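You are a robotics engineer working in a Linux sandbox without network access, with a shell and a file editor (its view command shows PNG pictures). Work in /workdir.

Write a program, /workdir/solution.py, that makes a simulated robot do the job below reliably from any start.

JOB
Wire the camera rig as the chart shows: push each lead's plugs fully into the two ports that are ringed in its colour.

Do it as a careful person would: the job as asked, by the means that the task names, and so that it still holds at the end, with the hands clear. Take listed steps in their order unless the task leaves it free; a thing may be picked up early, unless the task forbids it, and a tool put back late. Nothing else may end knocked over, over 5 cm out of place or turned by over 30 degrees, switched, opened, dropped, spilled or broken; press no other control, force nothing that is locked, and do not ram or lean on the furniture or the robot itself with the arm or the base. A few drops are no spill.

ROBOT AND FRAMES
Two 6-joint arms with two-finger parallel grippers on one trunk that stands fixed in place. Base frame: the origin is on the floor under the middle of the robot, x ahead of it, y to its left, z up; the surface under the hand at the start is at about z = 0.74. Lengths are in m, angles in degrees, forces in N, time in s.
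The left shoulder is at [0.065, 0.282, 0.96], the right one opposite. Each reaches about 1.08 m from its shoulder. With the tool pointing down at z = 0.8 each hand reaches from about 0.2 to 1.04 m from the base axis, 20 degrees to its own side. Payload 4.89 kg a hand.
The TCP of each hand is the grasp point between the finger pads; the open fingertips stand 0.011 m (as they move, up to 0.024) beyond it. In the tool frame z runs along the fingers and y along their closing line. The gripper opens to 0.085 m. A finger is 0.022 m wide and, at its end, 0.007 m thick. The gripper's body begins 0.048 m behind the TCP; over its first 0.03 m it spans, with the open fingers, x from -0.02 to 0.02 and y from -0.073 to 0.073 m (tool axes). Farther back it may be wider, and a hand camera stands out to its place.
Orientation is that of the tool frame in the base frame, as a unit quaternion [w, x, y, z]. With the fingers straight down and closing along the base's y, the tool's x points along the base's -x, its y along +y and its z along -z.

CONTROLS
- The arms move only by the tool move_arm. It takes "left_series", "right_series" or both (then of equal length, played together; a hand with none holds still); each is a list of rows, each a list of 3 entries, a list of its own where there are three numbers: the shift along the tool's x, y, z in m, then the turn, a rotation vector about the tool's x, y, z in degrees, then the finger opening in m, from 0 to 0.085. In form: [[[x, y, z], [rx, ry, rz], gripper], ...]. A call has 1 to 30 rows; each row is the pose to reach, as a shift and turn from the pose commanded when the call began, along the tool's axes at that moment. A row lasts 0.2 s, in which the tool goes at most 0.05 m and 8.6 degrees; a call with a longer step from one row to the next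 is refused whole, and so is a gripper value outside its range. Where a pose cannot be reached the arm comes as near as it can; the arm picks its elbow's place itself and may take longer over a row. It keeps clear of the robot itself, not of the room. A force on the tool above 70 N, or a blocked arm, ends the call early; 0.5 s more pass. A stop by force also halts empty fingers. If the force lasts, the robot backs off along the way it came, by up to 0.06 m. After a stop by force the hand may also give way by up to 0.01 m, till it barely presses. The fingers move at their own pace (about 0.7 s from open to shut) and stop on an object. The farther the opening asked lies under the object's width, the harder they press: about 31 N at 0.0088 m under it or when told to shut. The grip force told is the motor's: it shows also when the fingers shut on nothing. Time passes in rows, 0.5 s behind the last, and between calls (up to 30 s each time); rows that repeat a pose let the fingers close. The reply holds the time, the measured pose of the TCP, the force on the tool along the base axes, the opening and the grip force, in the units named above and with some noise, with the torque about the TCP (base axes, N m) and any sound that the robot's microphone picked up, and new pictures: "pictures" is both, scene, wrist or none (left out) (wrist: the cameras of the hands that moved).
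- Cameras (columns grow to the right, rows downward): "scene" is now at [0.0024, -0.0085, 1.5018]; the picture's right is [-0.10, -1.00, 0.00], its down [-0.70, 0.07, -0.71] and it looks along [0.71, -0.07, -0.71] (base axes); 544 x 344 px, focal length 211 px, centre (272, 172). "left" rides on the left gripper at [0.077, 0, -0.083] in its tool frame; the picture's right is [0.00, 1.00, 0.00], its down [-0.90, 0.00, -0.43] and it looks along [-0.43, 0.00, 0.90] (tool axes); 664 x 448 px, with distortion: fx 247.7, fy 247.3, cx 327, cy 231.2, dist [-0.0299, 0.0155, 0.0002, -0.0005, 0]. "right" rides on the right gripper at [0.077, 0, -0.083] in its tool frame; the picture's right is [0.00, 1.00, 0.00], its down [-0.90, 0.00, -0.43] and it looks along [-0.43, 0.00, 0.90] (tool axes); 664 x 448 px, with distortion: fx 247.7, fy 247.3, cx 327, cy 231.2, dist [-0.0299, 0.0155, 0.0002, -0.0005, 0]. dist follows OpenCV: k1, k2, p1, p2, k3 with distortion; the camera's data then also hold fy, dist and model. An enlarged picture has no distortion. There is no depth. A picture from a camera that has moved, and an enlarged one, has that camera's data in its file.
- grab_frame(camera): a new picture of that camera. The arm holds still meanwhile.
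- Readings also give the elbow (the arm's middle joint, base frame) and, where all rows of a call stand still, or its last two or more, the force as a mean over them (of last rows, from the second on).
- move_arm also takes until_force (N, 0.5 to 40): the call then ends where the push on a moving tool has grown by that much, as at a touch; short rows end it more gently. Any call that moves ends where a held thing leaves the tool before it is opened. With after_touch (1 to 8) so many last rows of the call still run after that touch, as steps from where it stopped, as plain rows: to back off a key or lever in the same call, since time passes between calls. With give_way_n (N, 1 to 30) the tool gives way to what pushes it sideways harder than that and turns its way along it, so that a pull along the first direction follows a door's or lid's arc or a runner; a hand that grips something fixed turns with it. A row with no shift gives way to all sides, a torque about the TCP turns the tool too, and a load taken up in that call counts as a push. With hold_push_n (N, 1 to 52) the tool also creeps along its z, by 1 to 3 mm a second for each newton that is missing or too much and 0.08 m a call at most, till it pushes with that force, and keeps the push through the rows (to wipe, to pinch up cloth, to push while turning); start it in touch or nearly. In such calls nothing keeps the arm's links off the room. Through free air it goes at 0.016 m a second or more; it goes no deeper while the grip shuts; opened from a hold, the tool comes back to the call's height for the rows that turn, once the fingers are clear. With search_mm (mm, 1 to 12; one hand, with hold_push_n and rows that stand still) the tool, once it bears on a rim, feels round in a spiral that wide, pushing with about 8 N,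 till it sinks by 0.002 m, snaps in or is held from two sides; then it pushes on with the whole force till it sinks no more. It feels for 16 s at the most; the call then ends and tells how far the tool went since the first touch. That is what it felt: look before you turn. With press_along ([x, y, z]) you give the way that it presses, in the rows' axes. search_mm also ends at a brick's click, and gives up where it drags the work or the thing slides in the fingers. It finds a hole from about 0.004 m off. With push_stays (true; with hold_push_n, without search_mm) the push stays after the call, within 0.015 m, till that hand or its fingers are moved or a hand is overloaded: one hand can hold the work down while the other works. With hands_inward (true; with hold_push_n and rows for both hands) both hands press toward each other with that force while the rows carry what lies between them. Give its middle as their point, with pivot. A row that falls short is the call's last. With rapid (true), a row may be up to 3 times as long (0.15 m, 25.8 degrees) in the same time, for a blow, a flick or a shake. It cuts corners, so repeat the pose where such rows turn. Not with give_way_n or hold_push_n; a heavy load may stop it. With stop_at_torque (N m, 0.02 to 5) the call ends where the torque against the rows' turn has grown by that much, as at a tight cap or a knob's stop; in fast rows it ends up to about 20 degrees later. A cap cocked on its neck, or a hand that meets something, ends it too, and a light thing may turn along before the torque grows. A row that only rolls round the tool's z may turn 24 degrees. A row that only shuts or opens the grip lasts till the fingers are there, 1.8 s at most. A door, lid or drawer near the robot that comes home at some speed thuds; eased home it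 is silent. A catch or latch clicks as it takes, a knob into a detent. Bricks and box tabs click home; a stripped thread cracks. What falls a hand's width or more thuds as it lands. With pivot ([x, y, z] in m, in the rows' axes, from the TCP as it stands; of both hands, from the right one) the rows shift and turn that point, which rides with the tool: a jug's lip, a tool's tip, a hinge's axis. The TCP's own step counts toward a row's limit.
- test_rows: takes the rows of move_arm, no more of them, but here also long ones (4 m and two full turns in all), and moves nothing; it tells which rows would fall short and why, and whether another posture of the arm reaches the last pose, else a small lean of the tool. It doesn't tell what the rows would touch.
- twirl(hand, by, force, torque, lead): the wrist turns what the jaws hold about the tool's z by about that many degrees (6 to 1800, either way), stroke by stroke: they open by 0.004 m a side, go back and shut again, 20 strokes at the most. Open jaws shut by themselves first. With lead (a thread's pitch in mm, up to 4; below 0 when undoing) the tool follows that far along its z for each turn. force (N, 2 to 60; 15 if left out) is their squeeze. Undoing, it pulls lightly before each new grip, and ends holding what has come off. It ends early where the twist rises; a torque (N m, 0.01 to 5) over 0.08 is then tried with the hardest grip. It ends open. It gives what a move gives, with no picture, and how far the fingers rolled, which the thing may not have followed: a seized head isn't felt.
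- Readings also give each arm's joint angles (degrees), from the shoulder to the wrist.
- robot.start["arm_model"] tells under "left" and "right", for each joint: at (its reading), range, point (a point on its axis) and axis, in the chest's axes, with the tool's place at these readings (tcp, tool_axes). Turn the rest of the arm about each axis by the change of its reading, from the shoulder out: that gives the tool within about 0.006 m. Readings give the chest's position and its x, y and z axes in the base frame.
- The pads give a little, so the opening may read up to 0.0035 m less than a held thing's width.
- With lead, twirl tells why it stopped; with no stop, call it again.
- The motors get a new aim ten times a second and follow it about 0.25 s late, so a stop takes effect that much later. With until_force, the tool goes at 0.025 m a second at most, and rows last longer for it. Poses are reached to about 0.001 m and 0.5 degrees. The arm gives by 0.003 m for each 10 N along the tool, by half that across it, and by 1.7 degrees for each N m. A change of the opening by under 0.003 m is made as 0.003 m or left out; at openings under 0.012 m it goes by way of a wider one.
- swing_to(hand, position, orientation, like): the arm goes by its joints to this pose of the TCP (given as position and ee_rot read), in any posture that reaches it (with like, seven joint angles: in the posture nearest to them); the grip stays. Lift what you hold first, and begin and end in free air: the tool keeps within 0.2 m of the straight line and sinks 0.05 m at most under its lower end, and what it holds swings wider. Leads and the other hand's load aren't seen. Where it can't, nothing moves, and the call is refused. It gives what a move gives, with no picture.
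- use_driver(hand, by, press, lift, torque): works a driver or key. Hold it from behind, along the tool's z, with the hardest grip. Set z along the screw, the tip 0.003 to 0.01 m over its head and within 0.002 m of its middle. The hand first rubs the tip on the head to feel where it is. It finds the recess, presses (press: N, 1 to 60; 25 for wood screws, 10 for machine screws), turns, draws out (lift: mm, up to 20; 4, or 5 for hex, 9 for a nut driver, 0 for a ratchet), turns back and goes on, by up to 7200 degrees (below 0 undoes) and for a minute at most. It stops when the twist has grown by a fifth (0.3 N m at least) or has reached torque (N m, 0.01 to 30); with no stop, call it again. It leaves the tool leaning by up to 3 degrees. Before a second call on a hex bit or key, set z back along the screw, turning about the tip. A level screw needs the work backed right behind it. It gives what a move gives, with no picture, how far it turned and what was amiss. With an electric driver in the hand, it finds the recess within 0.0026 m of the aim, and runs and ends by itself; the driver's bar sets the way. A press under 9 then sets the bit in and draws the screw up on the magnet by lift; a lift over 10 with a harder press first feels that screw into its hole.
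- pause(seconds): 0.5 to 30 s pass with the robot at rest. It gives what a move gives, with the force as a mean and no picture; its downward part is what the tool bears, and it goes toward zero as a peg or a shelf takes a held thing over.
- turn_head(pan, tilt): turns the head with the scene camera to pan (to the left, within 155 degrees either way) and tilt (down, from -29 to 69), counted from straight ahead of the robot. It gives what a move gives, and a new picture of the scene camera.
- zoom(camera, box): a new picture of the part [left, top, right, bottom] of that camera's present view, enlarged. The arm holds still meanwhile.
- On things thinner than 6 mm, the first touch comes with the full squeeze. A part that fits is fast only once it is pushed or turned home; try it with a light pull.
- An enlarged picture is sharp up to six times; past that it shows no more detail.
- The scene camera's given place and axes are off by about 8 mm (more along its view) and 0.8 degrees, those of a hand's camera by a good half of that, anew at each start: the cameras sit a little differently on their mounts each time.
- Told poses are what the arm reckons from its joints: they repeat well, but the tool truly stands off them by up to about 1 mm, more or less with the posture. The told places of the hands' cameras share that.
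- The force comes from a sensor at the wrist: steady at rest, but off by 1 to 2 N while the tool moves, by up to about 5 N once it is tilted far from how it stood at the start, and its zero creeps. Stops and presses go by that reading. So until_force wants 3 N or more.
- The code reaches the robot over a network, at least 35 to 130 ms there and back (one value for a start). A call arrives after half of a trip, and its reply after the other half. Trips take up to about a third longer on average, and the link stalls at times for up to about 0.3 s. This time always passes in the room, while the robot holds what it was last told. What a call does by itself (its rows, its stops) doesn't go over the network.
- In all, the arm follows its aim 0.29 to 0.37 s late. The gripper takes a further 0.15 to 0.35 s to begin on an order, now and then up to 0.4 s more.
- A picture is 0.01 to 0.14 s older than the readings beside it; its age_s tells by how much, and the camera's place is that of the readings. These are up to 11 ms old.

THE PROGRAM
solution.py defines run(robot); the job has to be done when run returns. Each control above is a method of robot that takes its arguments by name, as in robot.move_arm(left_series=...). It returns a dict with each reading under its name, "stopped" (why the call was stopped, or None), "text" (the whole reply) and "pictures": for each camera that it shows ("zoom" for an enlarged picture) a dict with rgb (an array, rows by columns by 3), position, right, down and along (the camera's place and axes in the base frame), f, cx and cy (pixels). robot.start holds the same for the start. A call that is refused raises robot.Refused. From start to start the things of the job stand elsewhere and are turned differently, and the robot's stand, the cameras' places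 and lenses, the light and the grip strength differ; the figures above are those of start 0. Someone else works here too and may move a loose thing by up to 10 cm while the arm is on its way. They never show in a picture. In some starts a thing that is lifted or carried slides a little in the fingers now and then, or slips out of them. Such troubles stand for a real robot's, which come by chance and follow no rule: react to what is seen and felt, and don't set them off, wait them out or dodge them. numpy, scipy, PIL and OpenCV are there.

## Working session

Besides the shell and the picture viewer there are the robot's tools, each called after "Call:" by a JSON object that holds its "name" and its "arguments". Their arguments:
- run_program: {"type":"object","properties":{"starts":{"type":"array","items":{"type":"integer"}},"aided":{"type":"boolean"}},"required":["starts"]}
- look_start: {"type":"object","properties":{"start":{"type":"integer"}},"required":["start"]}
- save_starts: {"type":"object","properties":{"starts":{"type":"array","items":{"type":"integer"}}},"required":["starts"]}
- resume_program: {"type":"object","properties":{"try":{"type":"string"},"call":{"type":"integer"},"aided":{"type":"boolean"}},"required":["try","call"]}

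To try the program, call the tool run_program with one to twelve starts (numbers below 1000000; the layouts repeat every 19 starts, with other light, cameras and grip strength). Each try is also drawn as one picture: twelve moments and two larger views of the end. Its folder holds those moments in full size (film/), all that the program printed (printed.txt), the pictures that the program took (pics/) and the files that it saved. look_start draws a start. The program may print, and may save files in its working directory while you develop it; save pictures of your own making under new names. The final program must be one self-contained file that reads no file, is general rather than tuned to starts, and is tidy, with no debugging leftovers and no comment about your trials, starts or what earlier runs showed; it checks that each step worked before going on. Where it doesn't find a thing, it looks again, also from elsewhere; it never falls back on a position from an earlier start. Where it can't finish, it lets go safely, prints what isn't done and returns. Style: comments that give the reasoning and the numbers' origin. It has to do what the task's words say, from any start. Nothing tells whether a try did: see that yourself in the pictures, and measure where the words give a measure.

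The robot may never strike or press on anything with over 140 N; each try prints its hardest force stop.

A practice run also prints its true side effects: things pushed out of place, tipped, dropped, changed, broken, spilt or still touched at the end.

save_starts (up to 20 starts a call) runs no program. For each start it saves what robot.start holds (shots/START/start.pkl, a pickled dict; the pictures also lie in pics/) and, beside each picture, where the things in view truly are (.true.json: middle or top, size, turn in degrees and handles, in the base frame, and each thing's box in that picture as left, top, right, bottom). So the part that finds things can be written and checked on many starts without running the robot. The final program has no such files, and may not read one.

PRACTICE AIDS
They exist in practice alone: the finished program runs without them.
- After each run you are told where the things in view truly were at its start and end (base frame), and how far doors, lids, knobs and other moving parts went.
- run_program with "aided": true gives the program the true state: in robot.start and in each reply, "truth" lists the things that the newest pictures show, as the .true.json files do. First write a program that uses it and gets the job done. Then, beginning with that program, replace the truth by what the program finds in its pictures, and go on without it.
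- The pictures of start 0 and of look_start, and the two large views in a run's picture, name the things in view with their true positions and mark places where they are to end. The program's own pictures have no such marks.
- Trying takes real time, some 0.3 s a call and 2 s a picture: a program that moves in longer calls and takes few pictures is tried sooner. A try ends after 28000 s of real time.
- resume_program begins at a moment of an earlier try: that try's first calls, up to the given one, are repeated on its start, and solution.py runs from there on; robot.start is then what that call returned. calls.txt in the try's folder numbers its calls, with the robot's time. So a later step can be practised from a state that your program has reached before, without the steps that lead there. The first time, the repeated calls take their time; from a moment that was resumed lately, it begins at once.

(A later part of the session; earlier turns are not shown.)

View /workdir/dev/m1.png

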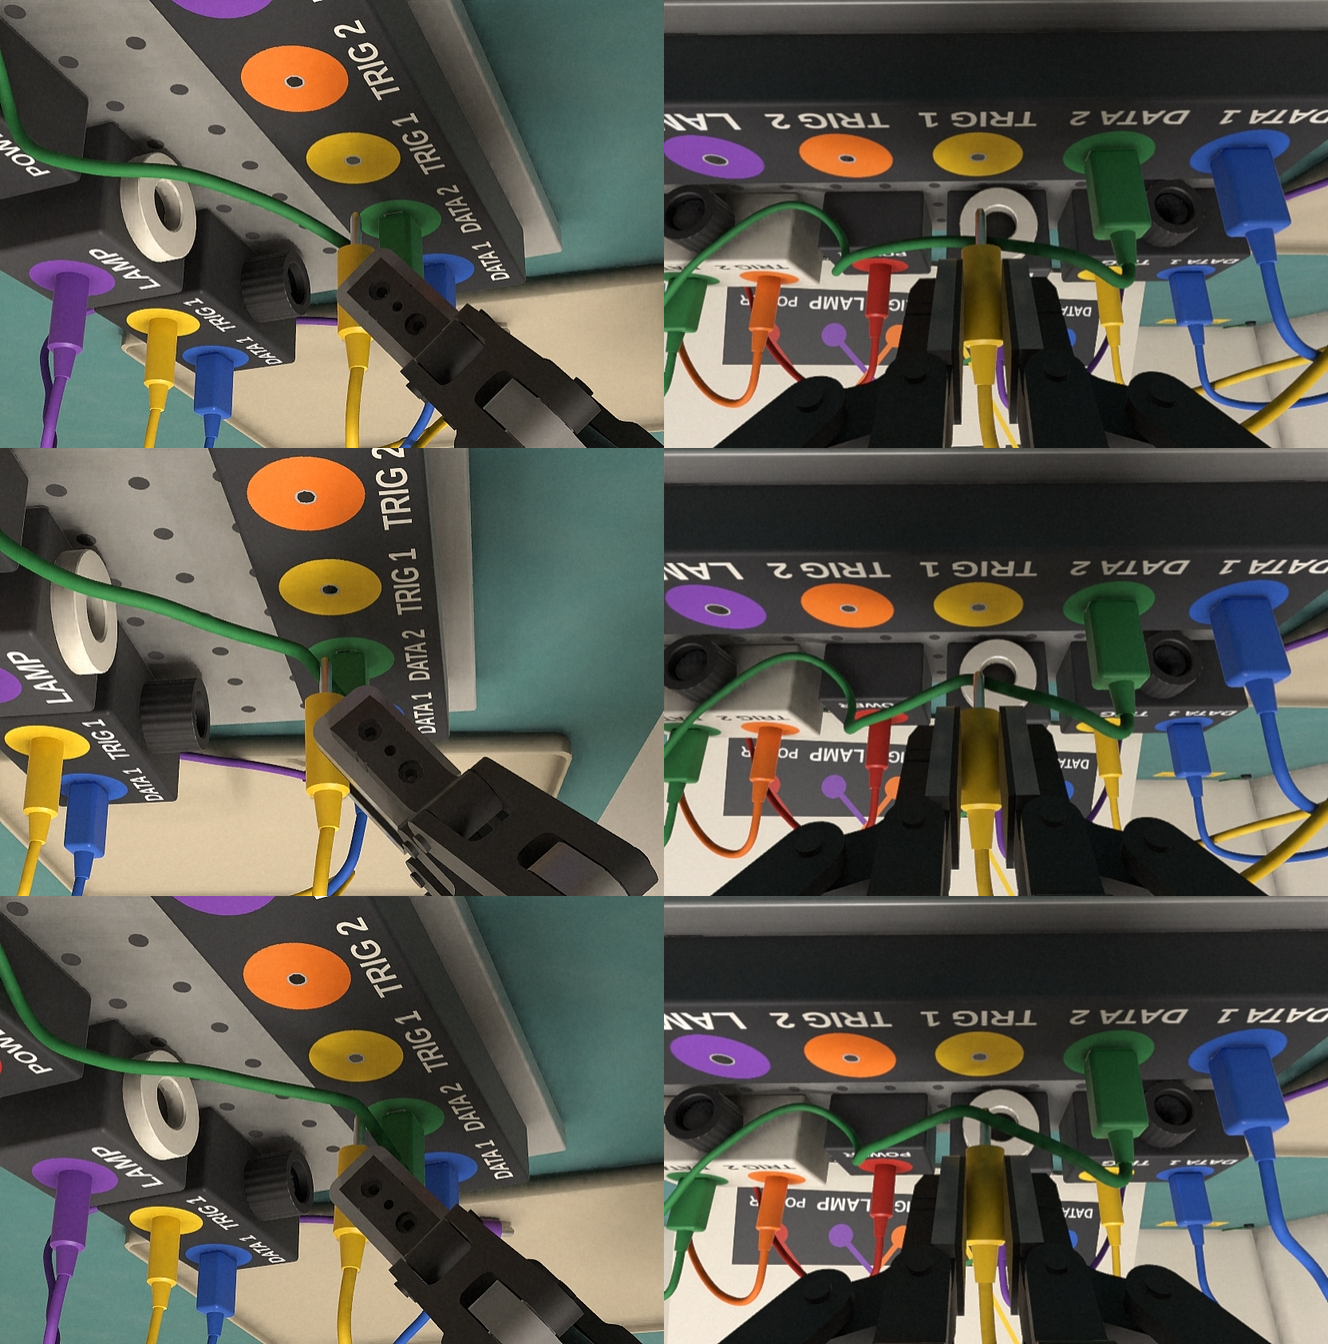

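```bash
cd /workdir && wc -l src/*.py && cat src/a_head.py && cat src/e_run.py
```

```text
  155 src/a_head.py
  560 src/b_vision.py
  298 src/c_motion.py
  552 src/d_job.py
  156 src/e_run.py
 1721 total
"""Wire the camera rig: each lead goes into the two ports that are ringed in its colour.

The plugs lie flat and the ports face up, so a plug is taken by a corner of the pads with the
tool leaning about 45 degrees one way, and pushed in with the tool leaning as much the other way.
Such a grip lets the plug swivel under a side load of 2 to 3 N. That rules out feeling for the
hole, so the plug is aimed by sight: the holding hand's camera and the idle hand's camera, a
quarter turn apart, both see the plug and the rings, and so tell where the one is over the other.

The back row (the devices) is wired first and the front row (the hub) last, because the hand
reaches over the hub to get at the devices.

Lengths are in m, angles in degrees, forces in N.
"""
import itertools

import cv2
import numpy as np
from scipy.optimize import least_squares
from scipy.spatial.transform import Rotation
from scipy.stats import theilslopes

# The teal mat's red, green and blue in a picture without a colour cast. It serves as a grey card.
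MAT_COLOUR = np.array([0.708, 1.0, 0.946])

# Hue range and least saturation of each colour. With the cast taken out, the hues lie at about 5,
# 23, 46, 128, 222 and 276; glare takes orange up to 32 and yellow up to 60. The beige trays
# (saturation 0.25) and the mat (hue 171) set the limits for yellow and for green.
COLOURS = {
    "red": (-14, 13, 0.48),
    "orange": (14, 35, 0.50),
    "yellow": (37, 66, 0.48),
    "green": (95, 149, 0.33),
    "blue": (207, 243, 0.40),
    "purple": (252, 310, 0.30),
}
MAT = (150, 200, 0.15)

# The plugs, as measured in enlarged pictures: width and thickness of the body (equal where it is
# round), width and length of the metal tip. Behind the body a boot tapers to the cord.
PLUGS = {
    "blue": (0.016, 0.012, 0.012, 0.009),
    "green": (0.016, 0.012, 0.012, 0.009),
    "yellow": (0.012, 0.012, 0.0035, 0.014),
    "orange": (0.012, 0.012, 0.0035, 0.014),
    "purple": (0.012, 0.012, 0.0055, 0.010),
    "red": (0.012, 0.012, 0.0055, 0.010),
}
BODY = 0.027
BOOT = 0.010

# The rig, as measured in pictures, in its own frame: origin amid the hub's rings, x toward the
# devices, y along the hub. The ports themselves are measured anew at each start.
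RING_RADIUS = 0.015
HUB_HEIGHT = 0.0405                                        # of the hub's top over the table
RIG_BOXES = np.array([
    [[-0.041, -0.164, -0.05], [0.142, 0.164, -0.028]],     # plate
    [[-0.031, -0.132, -0.05], [0.019, 0.132, 0.0]],        # hub
    [[0.084, -0.158, -0.05], [0.132, 0.158, 0.012]],       # devices
    [[0.076, 0.005, -0.05], [0.132, 0.058, 0.018]],        # lamp
    [[0.064, 0.098, -0.05], [0.132, 0.130, 0.008]],        # lenses
    [[0.064, -0.130, -0.05], [0.132, -0.098, 0.008]],
])
CHART_FOOT = 0.165      # the chart stands no nearer than this behind the hub's rings,
CHART_LEAN = 0.33       # leans back by this much for each m of height
CHART_HEIGHT = 0.27     # and is this high

# The far corner of a nearly shut pad in the tool frame (half a finger's width, and the 0.024 m
# that the tips stand beyond the TCP), and how far behind the body's face the pads take a plug:
# from 0.016 m on, the pads' other corner stays off the port's face.
PAD_X, PAD_Z = 0.011, 0.0235
GRIP_BACK = 0.019
FULLY_OPEN = 0.085

RIM_HEIGHT = 0.012      # of the trays' rims over the table, as measured; their floors lie at 0.004
TABLE_GUESS = 0.74      # from the task; serves only until the rings are measured
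UP = np.array([0.0, 0.0, 1.0])
TOOL_DOWN = np.diag([-1.0, 1.0, -1.0])


class Setback(Exception):
    """A step did not work; the message says what was seen or felt."""


# ---------------------------------------------------------------- geometry

def unit(v):
    return v / np.linalg.norm(v, axis=-1, keepdims=True)


def turn(axis, degrees):
    return cv2.Rodrigues(np.asarray(axis, float) * np.radians(degrees))[0]


def heading(v):
    return np.degrees(np.arctan2(v[1], v[0]))


def tool_axes(yaw, lean):
    """The tool pointing down, leant toward +x by `lean`, then turned about the vertical."""
    return turn(UP, yaw) @ turn([0, 1, 0], -lean) @ TOOL_DOWN


class Pose:
    """A rigid placement: position p and axes R (as columns)."""

    def __init__(self, p=(0.0, 0.0, 0.0), R=np.eye(3)):
        self.p, self.R = np.array(p, float), np.array(R, float)

    @staticmethod
    def of(step):
        """From a shift and a rotation vector in radians."""
        return Pose(step[:3], cv2.Rodrigues(np.array(step[3:6], float))[0])

    def __matmul__(self, other):
        return Pose(self.p + self.R @ other.p, self.R @ other.R)

    def inverse(self):
        return Pose(-self.R.T @ self.p, self.R.T)

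    def place(self, points):
        return np.asarray(points) @ self.R.T + self.p

    def local(self, points):
        return (np.asarray(points) - self.p) @ self.R

    def shifted(self, shift):
        return Pose(self.p + shift, self.R)

    def step_to(self, other):
        """The shift and rotation vector, in this pose's axes, that lead to the other pose."""
        return np.r_[self.local(other.p), Rotation.from_matrix(self.R.T @ other.R).as_rotvec()]

    def gap_to(self, other):
        """Distance and angle to the other pose."""
        step = self.step_to(other)
        return np.linalg.norm(step[:3]), np.degrees(np.linalg.norm(step[3:]))

    def toward(self, other, share):
        return self @ Pose.of(self.step_to(other) * share)


def box_distance(points, low, high):
    """Signed distance of points from a box that lies along the axes."""
    beyond = np.maximum(low - points, points - high)
    return np.linalg.norm(np.maximum(beyond, 0), axis=-1) + np.minimum(beyond.max(-1), 0)


def circle(radius, count):
    angles = np.arange(count) * 2 * np.pi / count
    return radius * np.c_[np.cos(angles), np.sin(angles), np.zeros(count)]


def around(point, reach):
    """The corners of a box that reaches so far from a point."""
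    return point + reach * np.array(list(itertools.product((-1, 1), repeat=3)))

    # ------------------------------------------------------------ checking

    def inspect(self, keys):
        """Look at these ports. Gives how far each plug stands out, or None if there is none.

        Cords hide a part of each plug, so the views of two places of each hand are fitted
        together, and those of two more places each if some plug still seems amiss.
        """
        views, outs = [], dict.fromkeys(keys)
        for places in (((0, 50), (45, 45)), ((-25, 40), (80, 50))):
            amiss = [key for key, out in outs.items() if not self.is_home(out)]
            for hand in self.hands if amiss else ():
                hand.other.park()
                target = self.rig.pose.place([0.06, hand.sign * 0.03, 0.02])
                points = np.concatenate([around(ring + UP * 0.02, 0.025) for ring in self.rig.rings()])
                for yaw, lean in places:
                    pose = hand.viewpoint(target, -hand.sign * yaw, lean, 0.28)
                    if hand.room_for(pose, FULLY_OPEN) > 0.03:
                        hand.go(pose, FULLY_OPEN)
                        view = hand.look(points)
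                        if self.rig.find(view):
                            views.append(view)
            for key in amiss:
                out, share = self.plugs[key[0]].fit_standing(views, self.rig.home(key))
                note("standing", key, "out %.1f share %.2f of %d" % (out * 1000, share, len(views)))  #DEV
                # A plug that is there shows about half of its outline, an empty ring next to none.
                outs[key] = out if share > 0.15 * len(views) else None
        if keys and len(views) < 2:
            raise Setback("the rig's rings are not to be seen")
        return outs

    @staticmethod
    def is_home(out):
        """How far a plug stands out is seen to 0.6 mm at worst."""
        return out is not None and out < 0.0007

    def press_home(self, key, out):
        """Take a plug that stands out of its port by so much, and push it in."""
        plug = self.plugs[key[0]]
        self.rig.plugged.remove(key)
        lying = [plug.frame(np.zeros(3), np.eye(3)[0], across) for across in np.eye(3)[1:]]
        seats = ((hand, self.seat(hand, plug, key, Grasp(plug, pose, tilt, 0.021).held))
                 for tilt in (50, 60, 70) for pose in lying for hand in self.hands)
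        hand, seat = next((pair for pair in seats if pair[1]), (None, None))
        self.rig.plugged.add(key)
        if seat is None:
            raise Setback("no hand can get at the plug")
        tool, back = seat.shifted(UP * out), -0.05 * seat.R[:, 2]
        hand.go(tool.shifted(back), plug.width + 0.012)
        reached = hand.follow([tool], speed=0.05, until_force=6)
        if reached:
            hand.send([hand.aim], 0)
            hand.plug, hand.trail, hand.held = plug, [], seat.inverse() @ self.rig.home(key)
            self.push(hand, seat)           # past its catch a plug does not snap, so sight decides
        hand.let_go(plug.width + 0.012, back)
        if not reached:
            raise Setback("the fingers met something on their way to the plug")

    # ------------------------------------------------------------ the whole job

    def order(self):
        """The ports in the order in which they are wired.

        Devices go from the inside out on each side, so that no cord is dragged over a lead that
        is still to come. On the hub the flat plugs go first: they fit only two ways round, so the
        hand may have to come from the side, over ports that are still empty. The inner one leads,
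        while no other cord hides it from the side, and the round ones follow from that end.
        """
        across = {key: port[1] for key, port in self.rig.ports.items()}
        devices = [key for key in across if key[1] == "device"]
        flat = [key for key in across if key[1] == "hub" and self.plugs[key[0]].flat]
        others = [key for key in across if key not in devices + flat]
        return (sorted(devices, key=lambda key: (across[key] < 0, abs(across[key]))),
                sorted(flat, key=lambda key: abs(across[key]))
                + sorted(others, key=lambda key: abs(across[key] - across[flat[0]])))

    def wire(self, key):
        """One try at a port. A plug that stands there already is pushed on, not fetched."""
        if self.in_doubt:
            self.withdraw()
            self.find_rig(self.hands[0])
        out = self.inspect([key])[key] if key in self.rig.plugged else None
        if out is None:
            self.rig.plugged.discard(key)
            hand = self.pick(self.plugs[key[0]], key)
            self.find_rig(hand.other)
            self.insert(hand, key)
        elif not self.is_home(out):
            self.press_home(key, out)
        self.done.add(key)
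        note("DONE", key); snapshot(self)  #DEV

    def attempt(self, what, tries, step, *arguments):
        """Try a step so many times, with empty hands each time; gives its result, or None."""
        for _ in range(tries):
            try:
                return step(*arguments)
            except Setback as setback:
                print(f"{what}: {setback}")
                note("SETBACK", what, setback)  #DEV
                self.in_doubt = True
                self.free_hands()
                if self.rig: snapshot(self)  #DEV
        return None

    def free_hands(self):
        """Put down what a hand holds; if that fails, let it go where it is."""
        for hand in self.hands:
            try:
                if hand.plug:
                    self.put_down(hand)
            except Setback as setback:
                note("SETBACK in put_down", setback)  #DEV
                hand.let_go(hand.gap + 0.012, UP * 0.03)

    def work(self):
        """Do the job; gives what is not done."""
        if not self.attempt("the survey", 3, self.survey):
            return ["the rig was not found, and nothing is wired"]
        snapshot(self)  #DEV
        wanted = []
        for row in self.order():
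            wanted += row
            # A port that fails is left for a while, since a plug may lie under another lead.
            for tries in (4, 3, 2, 2):
                for key in wanted:
                    if key not in self.done:
                        self.attempt(name(key), tries, self.wire, key)
                # A cord that is caught can draw a plug out again, so all of them are looked at.
                outs = self.attempt("the check", 2, self.inspect, self.rig.plugged)
                if outs:
                    self.done = {key for key, out in outs.items() if self.is_home(out)}
                if self.done.issuperset(wanted):
                    break
        return ([f"{name(key)} is not home" for key in self.rig.ports if key not in self.done]
                + ["the plugs could not be checked by sight"] * (outs is None))

    def withdraw(self):
        """Take both hands clear of the work."""
        self.free_hands()
        for hand in self.hands * 2 if self.room else ():    # one may have to go before the other
            hand.park()


def name(key):
    return f"the {key[1]}'s {key[0]} plug"


def run(robot):
    job = Job(robot)
    try:
        undone = job.work()
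    finally:
        job.withdraw()
    print("Not done: " + "; ".join(undone) + "." if undone else "All twelve plugs are home.")
```

```bash
cd /workdir && sed -n 1,330p src/d_job.py
```

```text
# ---------------------------------------------------------------- taking a plug

class Clutter:
    """How high things stand round a plug that lies at `pose`, as far as one picture tells."""

    def __init__(self, view, plug, pose, table, reach):
        def laid(mask, z):
            return view.from_above(mask, np.r_[pose.p[:2], z], reach, 0.001)[0] > 0.5

        def disc(size):
            return cv2.getStructuringElement(cv2.MORPH_ELLIPSE, (size, size))

        def wider_than(cells, size):
            return cv2.morphologyEx(cells.astype(np.uint8), cv2.MORPH_OPEN, disc(size))

        # Other leads are taken to lie as high as this plug: a cord reaches 2 mm over its axis and
        # a plug 8. The plug itself, swollen by 1.5 mm for the blur, is no obstacle.
        level = pose.place(-UP * BODY / 2)[2]
        coloured = np.max([view.mask(colour) for colour in COLOURS], 0)
        own = [(pose.place(part)[:, None] + around(0, 0.0015)).reshape(-1, 3) for part in plug.parts]
        leads, bodies = np.zeros((2, *laid(coloured, level).shape), np.uint8)
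        for colour, (_, _, tip_width, tip) in PLUGS.items():
            lead = laid(view.without(view.mask(colour), own), level)
            leads |= wider_than(lead, 2)
            bodies |= wider_than(lead, 8)
            # The metal tips have no colour, so each body is drawn out by a tip's length both ways.
            for outline in cv2.findContours(wider_than(lead, 8), cv2.RETR_EXTERNAL, cv2.CHAIN_APPROX_NONE)[0]:
                middle, sides, angle = cv2.minAreaRect(outline)
                drawn = [side + 2000 * tip if side == max(sides) else 1000 * tip_width for side in sides]
                cv2.fillConvexPoly(leads, cv2.boxPoints((middle, drawn, angle)).round().astype(np.int32), 1)
        # A tray's rim is as beige as its floor, but it is the 4 mm that border on the mat.
        rim = table + RIM_HEIGHT
        mat = wider_than(laid(view.mask("mat"), rim), 3)
        tray = wider_than(~laid(coloured, rim) & (mat == 0), 3)
        for _ in range(16):                 # the mat goes on under a plug that lies along a rim
            mat = cv2.dilate(mat, disc(3)) & (tray == 0)
        rims = tray & cv2.dilate(mat, disc(9))
        dark = wider_than(laid((view.hsv[..., 2] > 0.15).astype(np.float32), rim) == 0, 5)
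        self.tops = np.max([leads * (level + 0.002), bodies * (level + 0.008), (rims | dark) * rim], 0)
        self.corner = pose.p[:2] - reach

    def depth(self, points):
        """How deep the points would stick in those things, as a root mean square."""
        cells = np.clip(np.round((points[:, :2] - self.corner) / 0.001), 0, len(self.tops) - 1)
        return np.sqrt(np.mean(np.maximum(0, self.tops[tuple(cells.astype(int).T)] - points[:, 2]) ** 2))


class Grasp:
    """A way to take a loose plug, with the tool tilted from above it toward its cord."""

    FREE = 0.0003       # the depth in clutter that a graze of the fingers' very edge comes to

    def __init__(self, plug, pose, tilt, back, flipped=False):
        """`back` is how far behind the face the middle of the pads' contact lies. The camera is
        on the side of the tip; a flipped grasp has the tool turned half round."""
        axis = pose.R[:, 2]
        ahead = -axis if flipped else axis
        across = unit(np.cross(ahead, UP))
        over = np.cross(across, ahead)
        sin, cos, tan = (f(np.radians(tilt)) for f in (np.sin, np.cos, np.tan))
        axes = np.c_[cos * ahead + sin * over, across, sin * ahead - cos * over]
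        body = pose.place(plug.parts[0]) - pose.p
        self.width = np.ptp(body @ across)
        # The pads' lowest corner goes to 1.5 mm over what the plug lies on.
        depth = min(np.max(body @ over), 0.007) - 0.0015
        side, tan = (1 if tilt >= 0 else -1), max(abs(tan), 1e-6)
        contact = -depth * tan, min(depth / tan, 2 * PAD_X / cos - depth * tan)
        self.bite = pose.p - back * axis
        corner = self.bite - side * np.mean(contact) * ahead - depth * over
        self.tool = Pose(corner - axes @ [-side * PAD_X, 0, PAD_Z], axes)
        self.opening = self.width + 0.007
        self.held = self.tool.inverse() @ pose
        self.tilt, self.back = tilt, back

    def fingertips(self):
        """Points on the undersides of the fingers, all along their way from open to shut."""
        edge = [(x, PAD_Z) for x in np.linspace(-PAD_X, PAD_X, 9)]
        edge += [(x, PAD_Z - up) for x in (-PAD_X, PAD_X) for up in (0.003, 0.006, 0.009, 0.012)]
        sides = np.arange(self.width / 2 + 0.001, self.opening / 2 + 0.008, 0.0015)
        return self.tool.place([(x, y, z) for x, z in edge for y in (*sides, *-sides)])


def spare(held):
    """How far the pads stay off the port's face when a plug that is held like that is home."""
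    return -held.local([[PAD_X, 0, PAD_Z], [-PAD_X, 0, PAD_Z]])[:, 2].max()


# ---------------------------------------------------------------- the job

class Job:
    HOVER = 0.018       # of the tip over the port while it is aimed: its ring still shows whole

    def __init__(self, robot):
        self.hands = left, right = Hand(robot, "left"), Hand(robot, "right")
        left.other, right.other = right, left
        self.plugs = {colour: Plug(colour) for colour in COLOURS}
        self.rig = self.room = None
        self.done = set()                   # the ports whose plugs were felt or seen to be home
        self.lay_by = None                  # where the plug in hand can be put down again
        self.lay_bys = {colour: [] for colour in COLOURS}       # where plugs were moved to so far
        self.failed = []                    # the grasps that did not work, and are not tried again
        self.snags = 0                      # how often a cord has held a hand back
        self.in_doubt = False               # whether a setback may have shifted the rig

    def set_rig(self, rig):
        self.rig, self.room = rig, Room(rig)
        for hand in self.hands:
            hand.room = self.room

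    # ------------------------------------------------------------ survey

    def find_rings(self):
        """The rings' rough places. The hands look in turn, from the free air up and behind them."""
        z = TABLE_GUESS + HUB_HEIGHT + 0.005
        for (x, y), hand in itertools.product(((0.5, 0.2), (0.45, 0.3), (0.52, 0.12)), self.hands):
            hand.follow([Pose([x, hand.sign * y, 1.12], tool_axes(0, 28))], FULLY_OPEN)
            blobs = ring_blobs(hand.look(), z)
            if blobs:                       # blur washes out some rings unless they are enlarged
                middle = np.median([point for _, point in blobs], 0)
                rings = ring_rows(ring_blobs(hand.look(around(middle, np.array([0.14, 0.24, 0]))), z))
                note("first look", hand.side, len(blobs), bool(rings), hand.gains)  #DEV
                if rings:
                    return rings
        raise Setback("the rig's rings are not to be seen")

    def survey(self):
        """Find the rig, measure its ports and both hand cameras' mounts, and find the walls."""
        self.set_rig(Rig(self.find_rings()))
        middle, views = self.rig.rings().mean(0), []
        # Turns about two axes show where a camera sits on its hand; near and far views show the
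        # scale. These four (inward yaw, lean, distance, sideways) settle it to about 0.5 mm.
        for hand in self.hands:
            for yaw, lean, distance, aside in ((-30, 12, 0.2, 0.1), (0, 55, 0.21, -0.03),
                                               (70, 35, 0.23, 0), (0, 25, 0.42, 0)):
                target = middle + [0, hand.sign * aside, 0]
                poses = (hand.viewpoint(target, -hand.sign * yaw, lean + more, distance)
                         for more in (0, 10, 20))
                pose = next((p for p in poses if hand.room_for(p, FULLY_OPEN) > 0.04), None)
                if pose:
                    hand.go(pose, FULLY_OPEN)
                    views.append(hand.look(np.concatenate([around(r, 0.035) for r in self.rig.rings()])))
            hand.park()
        mounts = self.rig.calibrate(views)
        self.set_rig(self.rig)
        note("rig", self.rig.pose.p.round(4), heading(self.rig.pose.R[:, 0]).round(2))  #DEV
        for hand in self.hands:
            hand.mount_error = mounts[hand.side]
            self.room.see_side(self.overview(hand), hand.side)
        return self.rig

    def overview(self, hand, x=-0.03, y=0.31):
        """A picture of the table about this place of the rig's frame, y to the hand's side."""
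        target = self.room.frame.place([x, hand.sign * y, -HUB_HEIGHT])
        poses = (hand.viewpoint(target, 0, lean, 0.27) for lean in (-5, 5, 15, 25))
        pose = next((pose for pose in poses if hand.room_for(pose, FULLY_OPEN) > 0.02), None)
        if pose is None:
            raise Setback("the hand cannot get over the table to look")
        hand.other.park()                   # before or after, as the arms let each other by
        hand.go(pose, FULLY_OPEN)
        hand.other.park()
        return hand.look()

    def find_rig(self, hand):
        """See if the rig still stands where it stood, from far enough to take in 10 cm round it."""
        middle = self.rig.rings().mean(0)
        for pose in (hand.home(), *(hand.viewpoint(middle, -hand.sign * yaw, lean, 0.36)
                                    for yaw, lean in ((0, 25), (40, 35)))):
            hand.go(pose, FULLY_OPEN)
            view = hand.look(around(middle, np.array([0.17, 0.24, 0])))
            if self.rig.find(view):
                self.in_doubt = False
                return
        raise Setback("the rig's rings are not to be seen")

    # ------------------------------------------------------------ finding a loose plug

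    def loose_blobs(self, view, plug):
        """Where the view shows blobs like this colour's plugs, other than rings and chart."""
        hidden = []
        for key in ((plug.colour, "hub"), (plug.colour, "device")):
            ring = self.rig.port(key) + circle(RING_RADIUS + 0.002, 12)
            standing = self.rig.port(key) + around(UP * 0.02, np.array([0.01, 0.01, 0.02]))
            hidden += [ring, standing] if key in self.rig.plugged else [ring]
        blobs = plug.blobs(view, view.at_height(view.centre, self.rig.table() + 0.01), 0.33, hidden)
        return [blob for blob in blobs if self.room.frame.local(blob)[0] < CHART_FOOT + 0.02]

    def loose_plug(self, plug):
        """A hand that sees a loose plug of the colour, its wide and close pictures, and the pose.

        The search begins on the side of the lead's device, and then goes over the whole table.
        """
        first = self.hands[int(self.rig.ports[plug.colour, "device"][1] < 0)]
        for hand, x, y in ((first, -0.03, 0.31), (first, -0.03, 0.06), (first.other, -0.03, 0.25),
                           (first, 0.08, 0.12), (first.other, 0.08, 0.08), (first, 0.1, 0.36),
                           (first, -0.15, 0.2)):
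            wide = self.overview(hand, x, y)
            # Of a lead's two plugs the inner one goes first: the outer one is then dragged less
            # near to the tray's inner rim. One that could not be taken makes way for the other.
            blobs = sorted(self.loose_blobs(wide, plug)[:3], key=lambda blob: hand.sign * blob[1])
            for blob in sorted(blobs, key=lambda blob: sum(
                    np.linalg.norm((grasp.bite - blob)[:2]) < 0.025 for grasp in self.failed)):
                view = hand.look(around(blob, np.array([0.045, 0.045, 0.003])))
                pose, share = plug.fit_lying([view], blob, self.rig.table())
                note("lying", plug.colour, hand.side, describe(self, pose), "share %.2f" % share)  #DEV
                if share > 0.5:
                    return hand, wide, view, pose
        raise Setback("no loose plug of the colour is to be seen")

    # ------------------------------------------------------------ choosing a grasp

    def seat(self, hand, plug, key, held):
        """The tool pose in which the plug, held like that, is home in the port; or None."""
        if spare(held) < 0.0003:
            return None
        yaws = (0, 180) if plug.flat else range(-180, 180, 5)
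        tools = [self.rig.home(key, yaw) @ held.inverse() for yaw in yaws]
        # The hand comes from the front if it can, else from its own side.
        front = self.rig.pose.R @ turn(UP, -hand.sign)[:, 1]
        return next((tool for tool in sorted(tools, key=lambda tool: -tool.R[:, 1] @ front)[:25]
                     if all(hand.room_for(tool.shifted(UP * up), plug.width) > 0.003
                            for up in (0.008, plug.tip + self.HOVER))), None)

    def possible(self, hand, grasp):
        """Whether the hand has room to come down into the grasp, and none like it has failed."""
        if any(np.linalg.norm(grasp.bite - failed.bite) < 0.005
               and grasp.tool.R[:, 2] @ failed.tool.R[:, 2] > 0.9 for failed in self.failed):
            return False
        return all(hand.room_for(grasp.tool.shifted(UP * up), grasp.opening) > 0.003 for up in (0.005, 0.016, 0.03))

    def ready_grasp(self, hand, plug, key, pose, clutter, choosy=True):
        """The best grasp that leaves the plug ready for its port; or None.

        With a tilt under 40 degrees the camera all but touches the rig at the port. Such grasps,
        and those that graze something, are a last resort.
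        """
        depth, least_tilt = (Grasp.FREE, 40) if choosy else (np.inf, 30)
        grasps = [Grasp(plug, pose, tilt, back) for tilt in range(least_tilt, 61, 5)
                  for back in np.arange(0.013, 0.0235, 0.001)]
        rated = [(clutter.depth(g.fingertips()), g) for g in grasps if spare(g.held) > 0.003]
        rated.sort(key=lambda r: r[0] / 0.0001 + abs(r[1].tilt - 50) / 10 + abs(spare(r[1].held) - 0.005) / 0.003)
        unfit = set()                       # tilts with which the hand cannot get to the port
        for met, grasp in rated:
            if met <= depth and grasp.tilt not in unfit and self.possible(hand, grasp):
                # The cord may swivel the plug in the fingers by some 6 degrees, either way.
                if all(self.seat(hand, plug, key, Grasp(plug, pose, grasp.tilt + swivel, 0.024).held)
                       for swivel in (-6, 6)):
                    note("ready grasp tilt", grasp.tilt, "back %.1f spare %.1f depth %.2f" % (grasp.back * 1000, spare(grasp.held) * 1000, met * 1000))  #DEV
                    return grasp
                unfit.add(grasp.tilt)
        return None

    def any_grasp(self, hand, plug, pose, clutter, depth=Grasp.FREE):
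        """The best free grasp that merely lifts the plug; or None."""
        grasps = [Grasp(plug, pose, tilt, back, flipped) for tilt in (0, 20, -20, 40, -40)
                  for back in np.arange(0.004, 0.025, 0.002) for flipped in (False, True)]
        rated = [(clutter.depth(grasp.fingertips()), grasp) for grasp in grasps]
        rated.sort(key=lambda r: r[0] / 0.0001 + abs(r[1].tilt) / 40 + abs(r[1].back - BODY / 2) / 0.006
                   + r[1].tool.R[0, 0])
        grasp = next((grasp for met, grasp in rated if met <= depth and self.possible(hand, grasp)), None)
        note("any grasp", grasp and (grasp.tilt, round(grasp.back * 1000), round(clutter.depth(grasp.fingertips()) * 1000, 2)), "least depth %.2f" % (min(r[0] for r in rated) * 1000))  #DEV
        return grasp

    # ------------------------------------------------------------ picking up and putting down

    def pick(self, plug, key):
        """Get a plug of the colour into a hand, held ready for the port; gives that hand."""
        for turns_left in (3, 2, 1, 0):
            hand, wide, view, pose = self.loose_plug(plug)
            clutter = Clutter(view, plug, pose, self.rig.table(), 0.05)
            grasp = (self.ready_grasp(hand, plug, key, pose, clutter, turns_left > 0)
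                     or self.any_grasp(hand, plug, pose, clutter, np.inf)
                     or Grasp(plug, pose, 0, BODY / 2, flipped=pose.R[0, 2] > 0))
            pose = self.look_closer(hand, plug, view, pose, grasp)
            clutter = Clutter(view, plug, pose, self.rig.table(), 0.05)
            grasp = self.ready_grasp(hand, plug, key, pose, clutter, turns_left > 0)
            if grasp:
                self.take(hand, plug, grasp)
                self.lay_by = pose
                return hand
            # It lies out of reach, turned the wrong way or against something: move it first.
            grasp = self.any_grasp(hand, plug, pose, clutter, Grasp.FREE if turns_left % 2 else np.inf)
            if grasp:
                self.lay_by = self.free_spot(hand, plug, wide, pose, grasp.held)
                self.take(hand, plug, grasp)
                self.put_down(hand)
            else:
                self.rake(hand, plug, pose, clutter)
        raise Setback("the plug does not come to lie so that it can be taken")

    def look_closer(self, hand, plug, view, pose, grasp):
        """A second look, from close by, gives the height and shows if the plug is still there."""
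        poses = [grasp.tool.shifted(up * UP - back * grasp.tool.R[:, 2])
                 for back, up in ((0.06, 0), (0.04, 0.015), (0.02, 0.03), (0, 0.04), (0, 0.07), (0, 0.1), (0, 0.02))]
        wide = grasp.opening + 0.02
        hand.go(next((p for p in poses if hand.room_for(p, wide) > 0.008), poses[-1]), wide)
        middle = pose.place(-UP * BODY / 2)
        near = hand.look(around(middle, np.array([0.035, 0.035, 0.003])))
        pose, share = plug.fit_lying([view, near], middle, self.rig.table())
        note("lying2", plug.colour, describe(self, pose), "share %.2f" % share)  #DEV
        if share < 0.45:
            raise Setback("the plug does not lie as it was seen")
        return pose

    def take(self, hand, plug, grasp):
        self.failed.append(grasp)           # till it has worked
        hand.send([hand.aim], grasp.opening)
        hand.go(grasp.tool.shifted(UP * 0.016))
        # The plug's height is seen only to 2 mm or so, so the fingers feel for what it lies on.
        # A touch that comes too soon may be the sensor's noise, and counts only if it comes twice.
        for _ in range(2):
            short = hand.lower(grasp.tool.shifted(-UP * 0.003)) - 0.003
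            if short < 0.002:
                break
        note("descent short %.1f" % (short * 1000), "miss", ((hand.pose.p - grasp.tool.p) * 1000).round(1), "z %.1f" % ((hand.pose.p[2] - grasp.tool.p[2] + grasp.fingertips()[:, 2].min() - self.rig.table()) * 1000), hand.force)  #DEV
        if short > 0.0035:
            hand.follow([hand.aim.shifted(UP * 0.03)])
            raise Setback("the fingers met something over the plug")
        hand.send([hand.aim.shifted(UP * 0.0012)])
        hand.send([hand.aim], 0)
        # The gap tells which sides are gripped, and whether a cord is caught too.
        gap = hand.gap
        flat = abs(gap - plug.width) < 0.0012
        if not flat and abs(gap - plug.thickness) > 0.0012:
            hand.let_go(grasp.opening, UP * 0.03)
            raise Setback(f"the fingers shut to {gap * 1000:.0f} mm, which is not the plug's size")
        seen = hand.pose.inverse() @ grasp.tool @ grasp.held
        axis, closing = unit(seen.R[:, 2] * [1, 0, 1]), np.eye(3)[1]
        hand.plug, hand.trail = plug, []
```

```bash
cd /workdir && sed -n 330,700p src/d_job.py
```

```text
        hand.plug, hand.trail = plug, []
        hand.held = plug.frame(seen.p * [1, 0, 1], axis, closing if flat else np.cross(closing, axis))
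        hand.move([hand.aim.shifted(UP * 0.02)])
        self.failed.remove(grasp)

    def laying(self, hand, held, spot):
        """The tool pose that lays a plug, held like that, at the spot; or None.

        It lies level if the hand has room for that, and else is set down tip first.
        """
        level = unit(spot.R[:, 2] * [1, 1, 0])
        own = Plug.frame(held.place(-UP * BODY / 2), held.R[:, 2], np.eye(3)[1])
        for pitch, side in itertools.product((0, 20, 40, 60), (1, -1)):
            across = np.cross(level, UP)
            axis = turn(across, -pitch) @ level
            middle = spot.place(-UP * BODY / 2) - axis[2] * 0.025 * UP
            tool = Plug.frame(middle, axis, side * across) @ own.inverse()
            if tool.R[2, 2] < -0.3 and min(hand.room_for(tool.shifted(UP * up), 0.025) for up in (0.005, 0.03)) > 0.003:
                return tool
        return None

    def free_spot(self, hand, plug, wide, pose, held):
        """A near place, not tried yet, where the plug would lie free and could be taken well."""
        clutter = Clutter(wide, plug, pose, self.rig.table(), 0.3)
        middle = pose.place(-UP * BODY / 2)
        ends = [self.rig.port(end) for end in self.rig.plugged if end[0] == plug.colour]
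        patch = np.array([(0, y, z) for y in np.arange(-0.024, 0.025, 0.002) for z in np.arange(-0.035, 0.02, 0.002)])
        spots = []
        # The part of the table in front of and beside the rig, from the trays' front to their back.
        for x, y in itertools.product(np.arange(-0.14, 0.07, 0.02), np.arange(-0.4, 0.41, 0.02)):
            place = self.room.frame.place([x, y, 0.01 - HUB_HEIGHT])
            # The cord turns a plug that points elsewhere, and drags one over 0.27 m from its end.
            if self.room.clearance(np.array([[*place + UP * 0.02, 0]])) < 0.029 or any(
                    not 0.15 < np.linalg.norm(end - place) < 0.27 for end in ends):
                continue
            axis = -turn(UP, 0.65 * heading(ends[0] - place) if ends else 0)[:, 0]
            spot = plug.frame(place + axis * BODY / 2, axis, np.cross(UP, axis))
            if clutter.depth(spot.place(patch) - UP * 0.005) < Grasp.FREE / 2:
                again = sum(np.linalg.norm(place - tried) < 0.03 for tried in self.lay_bys[plug.colour])
                spots.append((np.linalg.norm(place - middle) + again, place, spot))
        # The plug may come to lie 15 mm farther out and swung by 15 degrees; at best it is within
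        # reach even so.
        for swing, (_, place, spot) in itertools.product((15, 0), sorted(spots, key=lambda spot: spot[0])):
            swung = [Pose(spot.p + [swing / 1000, 0, 0], turn(UP, by) @ spot.R) for by in (-swing, swing)]
            if (all(self.possible(hand, Grasp(plug, lying, 45, GRIP_BACK)) for lying in swung)
                    and self.laying(hand, held, spot)):
                note("spot", describe(self, spot), swing)  #DEV
                self.lay_bys[plug.colour].append(place)
                return spot
        raise Setback("there is no free place to lay the plug")

    def put_down(self, hand):
        if hand.trail:                      # going back the same way undoes what has caught
            hand.move(hand.trail[::-1])
        tool = self.laying(hand, hand.held, self.lay_by)
        if tool is None:
            raise Setback("the hand has no room to put the plug down")
        hand.go(tool.shifted(UP * 0.02))
        short = hand.lower(tool.shifted(-UP * 0.004))
        note("put down short %.1f" % (short * 1000))  #DEV
        hand.let_go(hand.gap + 0.008, UP * 0.03)

    def rake(self, hand, plug, pose, clutter):
        """Push a plug off the rim that it lies against, with shut fingers that pass over the rim."""
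        grasps = [Grasp(plug, pose, 0, BODY / 2, flipped) for flipped in (False, True)]
        grasp = min(grasps, key=lambda grasp: grasp.tool.R[0, 0])
        middle, across = pose.place(-UP * BODY / 2), grasp.tool.R[:, 1]
        beside = np.array([(out, along) for out in np.arange(0.007, 0.018, 0.001) for along in (-0.01, 0, 0.01)])
        way = min((across, -across), key=lambda way: clutter.depth(
            middle + beside @ [way, pose.R[:, 2]] - UP * 0.005))
        # Shut, the fingers are 14 mm thick; they start 2 mm off the plug, and touch the rim first.
        start = grasp.tool.shifted(-way * (grasp.width / 2 + 0.009))
        start.p[2] = self.rig.table() + RIM_HEIGHT + PAD_Z
        self.failed.append(grasp)
        if middle[2] > self.rig.table() + RIM_HEIGHT + 0.003 or hand.room_for(start.shifted(UP * 0.005), 0) < 0.003:
            raise Setback("the plug lies where the hand cannot take it")
        hand.go(start.shifted(UP * 0.015), 0)
        short = hand.lower(start.shifted(-UP * 0.001))
        hand.follow([hand.aim.shifted(UP * 0.001)])
        hand.follow([hand.aim.shifted(way * 0.027)], speed=0.05, until_force=6)
        note("rake short %.1f" % (short * 1000), "way", way.round(2), hand.force)  #DEV
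        hand.follow([hand.aim.shifted(UP * 0.03)])

    # ------------------------------------------------------------ aiming

    def carry(self, hand, hover):
        """Bring a plug near its port, past the leads that are finished.

        Their loops stand behind the hub, up to 0.12 m high, and a hand that is caught in one drags
        the rig, at 6 N. So the hand turns while it is over the table, to lean away from them, and
        then slides along 0.04 m in front of the ports, feeling for a cord. After a snag it goes
        over the loops instead.
        """
        end = hover.shifted(self.rig.pose.R @ [-0.04, 0, 0.11 if self.snags % 2 else 0.05])
        along = self.rig.pose.R[:, 1]
        line = spread([end.shifted(along * ((hand.aim.p - end.p) @ along)), end], 0.02, 1)
        start = next((pose for pose in line if hand.room_for(pose, hand.gap) > 0.02), end)
        hand.go(start)
        hand.trail = [start]
        self.snags += 1                     # till it is through
        hand.go(end, until_force=4.5)
        self.snags -= 1
        hand.trail.append(end)

    def watchpoints(self, hand, key, tool):
        """Poses from which the other hand sees the plug from the side, the best first.

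        At 70 degrees from the holding hand's view, the plugs beside it no longer hide it. The poses
        lie at least 12 degrees apart, so that a cord that hides it from one may not from the next.
        """
        watcher, target = hand.other, self.rig.port(key) + UP * 0.025
        yaw = heading(np.cross(tool.R[:, 1], UP))
        options = []
        for side, angle, lean, distance in itertools.product(
                (1, -1), (68, 82, 96, 54), (45, 30, 58), (0.25, 0.3, 0.21, 0.36)):
            azimuth = (yaw + side * angle + 180) % 360 - 180
            if -12 < -watcher.sign * azimuth < 115:     # from farther across, the arms meet
                cost = abs(angle - 70) / 15 + abs(45 - lean) / 12 + abs(distance - 0.25) / 0.06
                options.append((cost, watcher.viewpoint(target, azimuth, lean, distance)))
        holder, poses = hand.arm.balls(tool, 0.03), []
        for _, pose in sorted(options, key=lambda option: option[0]):
            if len(poses) < 5 and all(pose.gap_to(other)[1] > 12 for other in poses):
                balls = watcher.arm.balls(pose, FULLY_OPEN)
                if balls is not None and self.room.clearance(balls, holder) > 0.02:
                    poses.append(pose)
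        if not poses:
            raise Setback("the other hand finds no place to watch from")
        return poses

    def sight(self, hand, key, watchpoints):
        """Measure the rig's place and how the plug is held, with both hands' cameras.

        Cords may hide the plug, so side views are added till they show most of one outline.
        """
        port, plug = self.rig.port(key), hand.plug
        points = np.r_[around(port, np.array([0.06, 0.06, 0])),
                       around((hand.pose @ hand.held).p + UP * 0.015, 0.035)]
        sides = []
        for _ in range(3):
            watchpoints.sort(key=lambda pose: not hand.other.route(pose, FULLY_OPEN))
            hand.other.go(watchpoints[0], FULLY_OPEN)
            hand.check_grip()
            sides.append(hand.other.look(points))
            views = [hand.look(points), *sides]
            if self.rig.register(views):
                tool = views[0].told @ hand.mount.inverse()
                pose, share = plug.fit_held(views, Fingers(hand.side, tool, hand.gap), hand.held)
                step = hand.held.step_to(tool.inverse() @ pose)  #DEV
                note("sight", key, "share %.2f" % share, "moved in hand", (step[:3] * 1000).round(1), np.degrees(step[3:]).round(1), "y %.1f spare %.1f" % ((tool.inverse() @ pose).p[1] * 1000, spare(tool.inverse() @ pose) * 1000))  #DEV
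                if share > 0.64 + 0.14 * len(sides):
                    hand.held = tool.inverse() @ pose
                    return
            watchpoints.append(watchpoints.pop(0))
        raise Setback("the plug and its ring could not be made out")

    def aim(self, hand, key, skip):
        """Bring the plug over its port, measure it there, and give the tool's pose for home."""
        hover = watchpoints = None
        for _ in range(5):
            seat = self.seat(hand, hand.plug, key, hand.held)
            if seat is None:
                raise Setback("as the plug is held, the hand cannot bring it to the port")
            wanted = seat.shifted(UP * (hand.plug.tip + self.HOVER))
            if hover and np.all(np.less(hover.gap_to(wanted), (0.006, 8))):
                return seat
            if not hand.trail and any(row == "hub" for _, row in self.rig.plugged):
                self.carry(hand, wanted)
            hover = wanted
            hand.go(hover)
            if not watchpoints or hand.clearance(hover, 0.03) < 0.01:
                watchpoints = self.watchpoints(hand, key, hover)
                watchpoints = watchpoints[skip:] + watchpoints[:skip]
            self.sight(hand, key, watchpoints)
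        raise Setback("the plug does not stay put in the fingers")

    # ------------------------------------------------------------ pushing home

    @staticmethod
    def steer(hand, seat, drop, force=np.zeros(3)):
        """Go down by `drop`, and bring the grip back over the hole, since the arm bends under a push.

        What the hole itself pushes the hand aside (0.3 mm for each N) is not fought.
        """
        grip = hand.held.place(-UP * GRIP_BACK)
        off = hand.pose.place(grip) - seat.place(grip) - 0.0003 * force
        axes = seat.R @ hand.pose.R.T @ hand.aim.R
        goal = Pose(hand.aim.place(grip) - [off[0], off[1], drop] - axes @ grip, axes)
        return hand.send([hand.aim.toward(goal, 0.5), goal, goal])

    def push(self, hand, seat):
        """Push the plug home in steps. True if it is; False if it bears on the rim, jams or slips."""
        grip, rest, snapped = hand.held.place(-UP * GRIP_BACK), hand.force, False
        for _ in range(18):
            force = hand.force - rest
            left = (hand.pose.place(grip) - seat.place(grip))[2]
            note("  push left %.1f" % (left * 1000), "off", ((hand.pose.place(grip) - seat.place(grip))[:2] * 1000).round(2), "F", force.round(1), "turn %.2f" % hand.pose.gap_to(seat)[1], "snap" * snapped)  #DEV
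            # The plugs snap in at 18 N at most, and nothing resists before the tip is in.
            on_rim = force[2] > 6 and left > hand.plug.tip - 0.0007
            amiss = on_rim or force[2] > 34 or left < -0.002 or hand.lost_plug() or hand.cut_short
            if amiss or (snapped and left < 0.0015):
                break
            snapped |= "snap" in self.steer(hand, seat, 0.004, force)["text"]
        hand.ease_off()
        return snapped and left < 0.003

    def insert(self, hand, key):
        plug = hand.plug
        # The plug is least well seen in the pads' plane, so later tries are set off in that plane,
        # by what the tip's chamfer takes up.
        for tries, aside in enumerate((0, 0, 0.0012, -0.0012)):
            seat = self.aim(hand, key, tries)
            seat = seat.shifted(aside * np.cross(UP, seat.R[:, 1]))
            hand.follow([seat.shifted(UP * (plug.tip + 0.004))], speed=0.09)
            self.steer(hand, seat, hand.pose.p[2] - seat.p[2] - plug.tip - 0.0015)
            home = self.push(hand, seat)
            if home or hand.lost_plug():
                hand.let_go(max(hand.gap, plug.thickness) + 0.012, -0.05 * hand.aim.R[:, 2])
                self.rig.plugged.add(key)
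                if not home:
                    raise Setback("the plug slipped from the fingers at the port")
                return
            hand.move([hand.aim.shifted(UP * (plug.tip + 0.012))])
        raise Setback("the plug does not go in")
```

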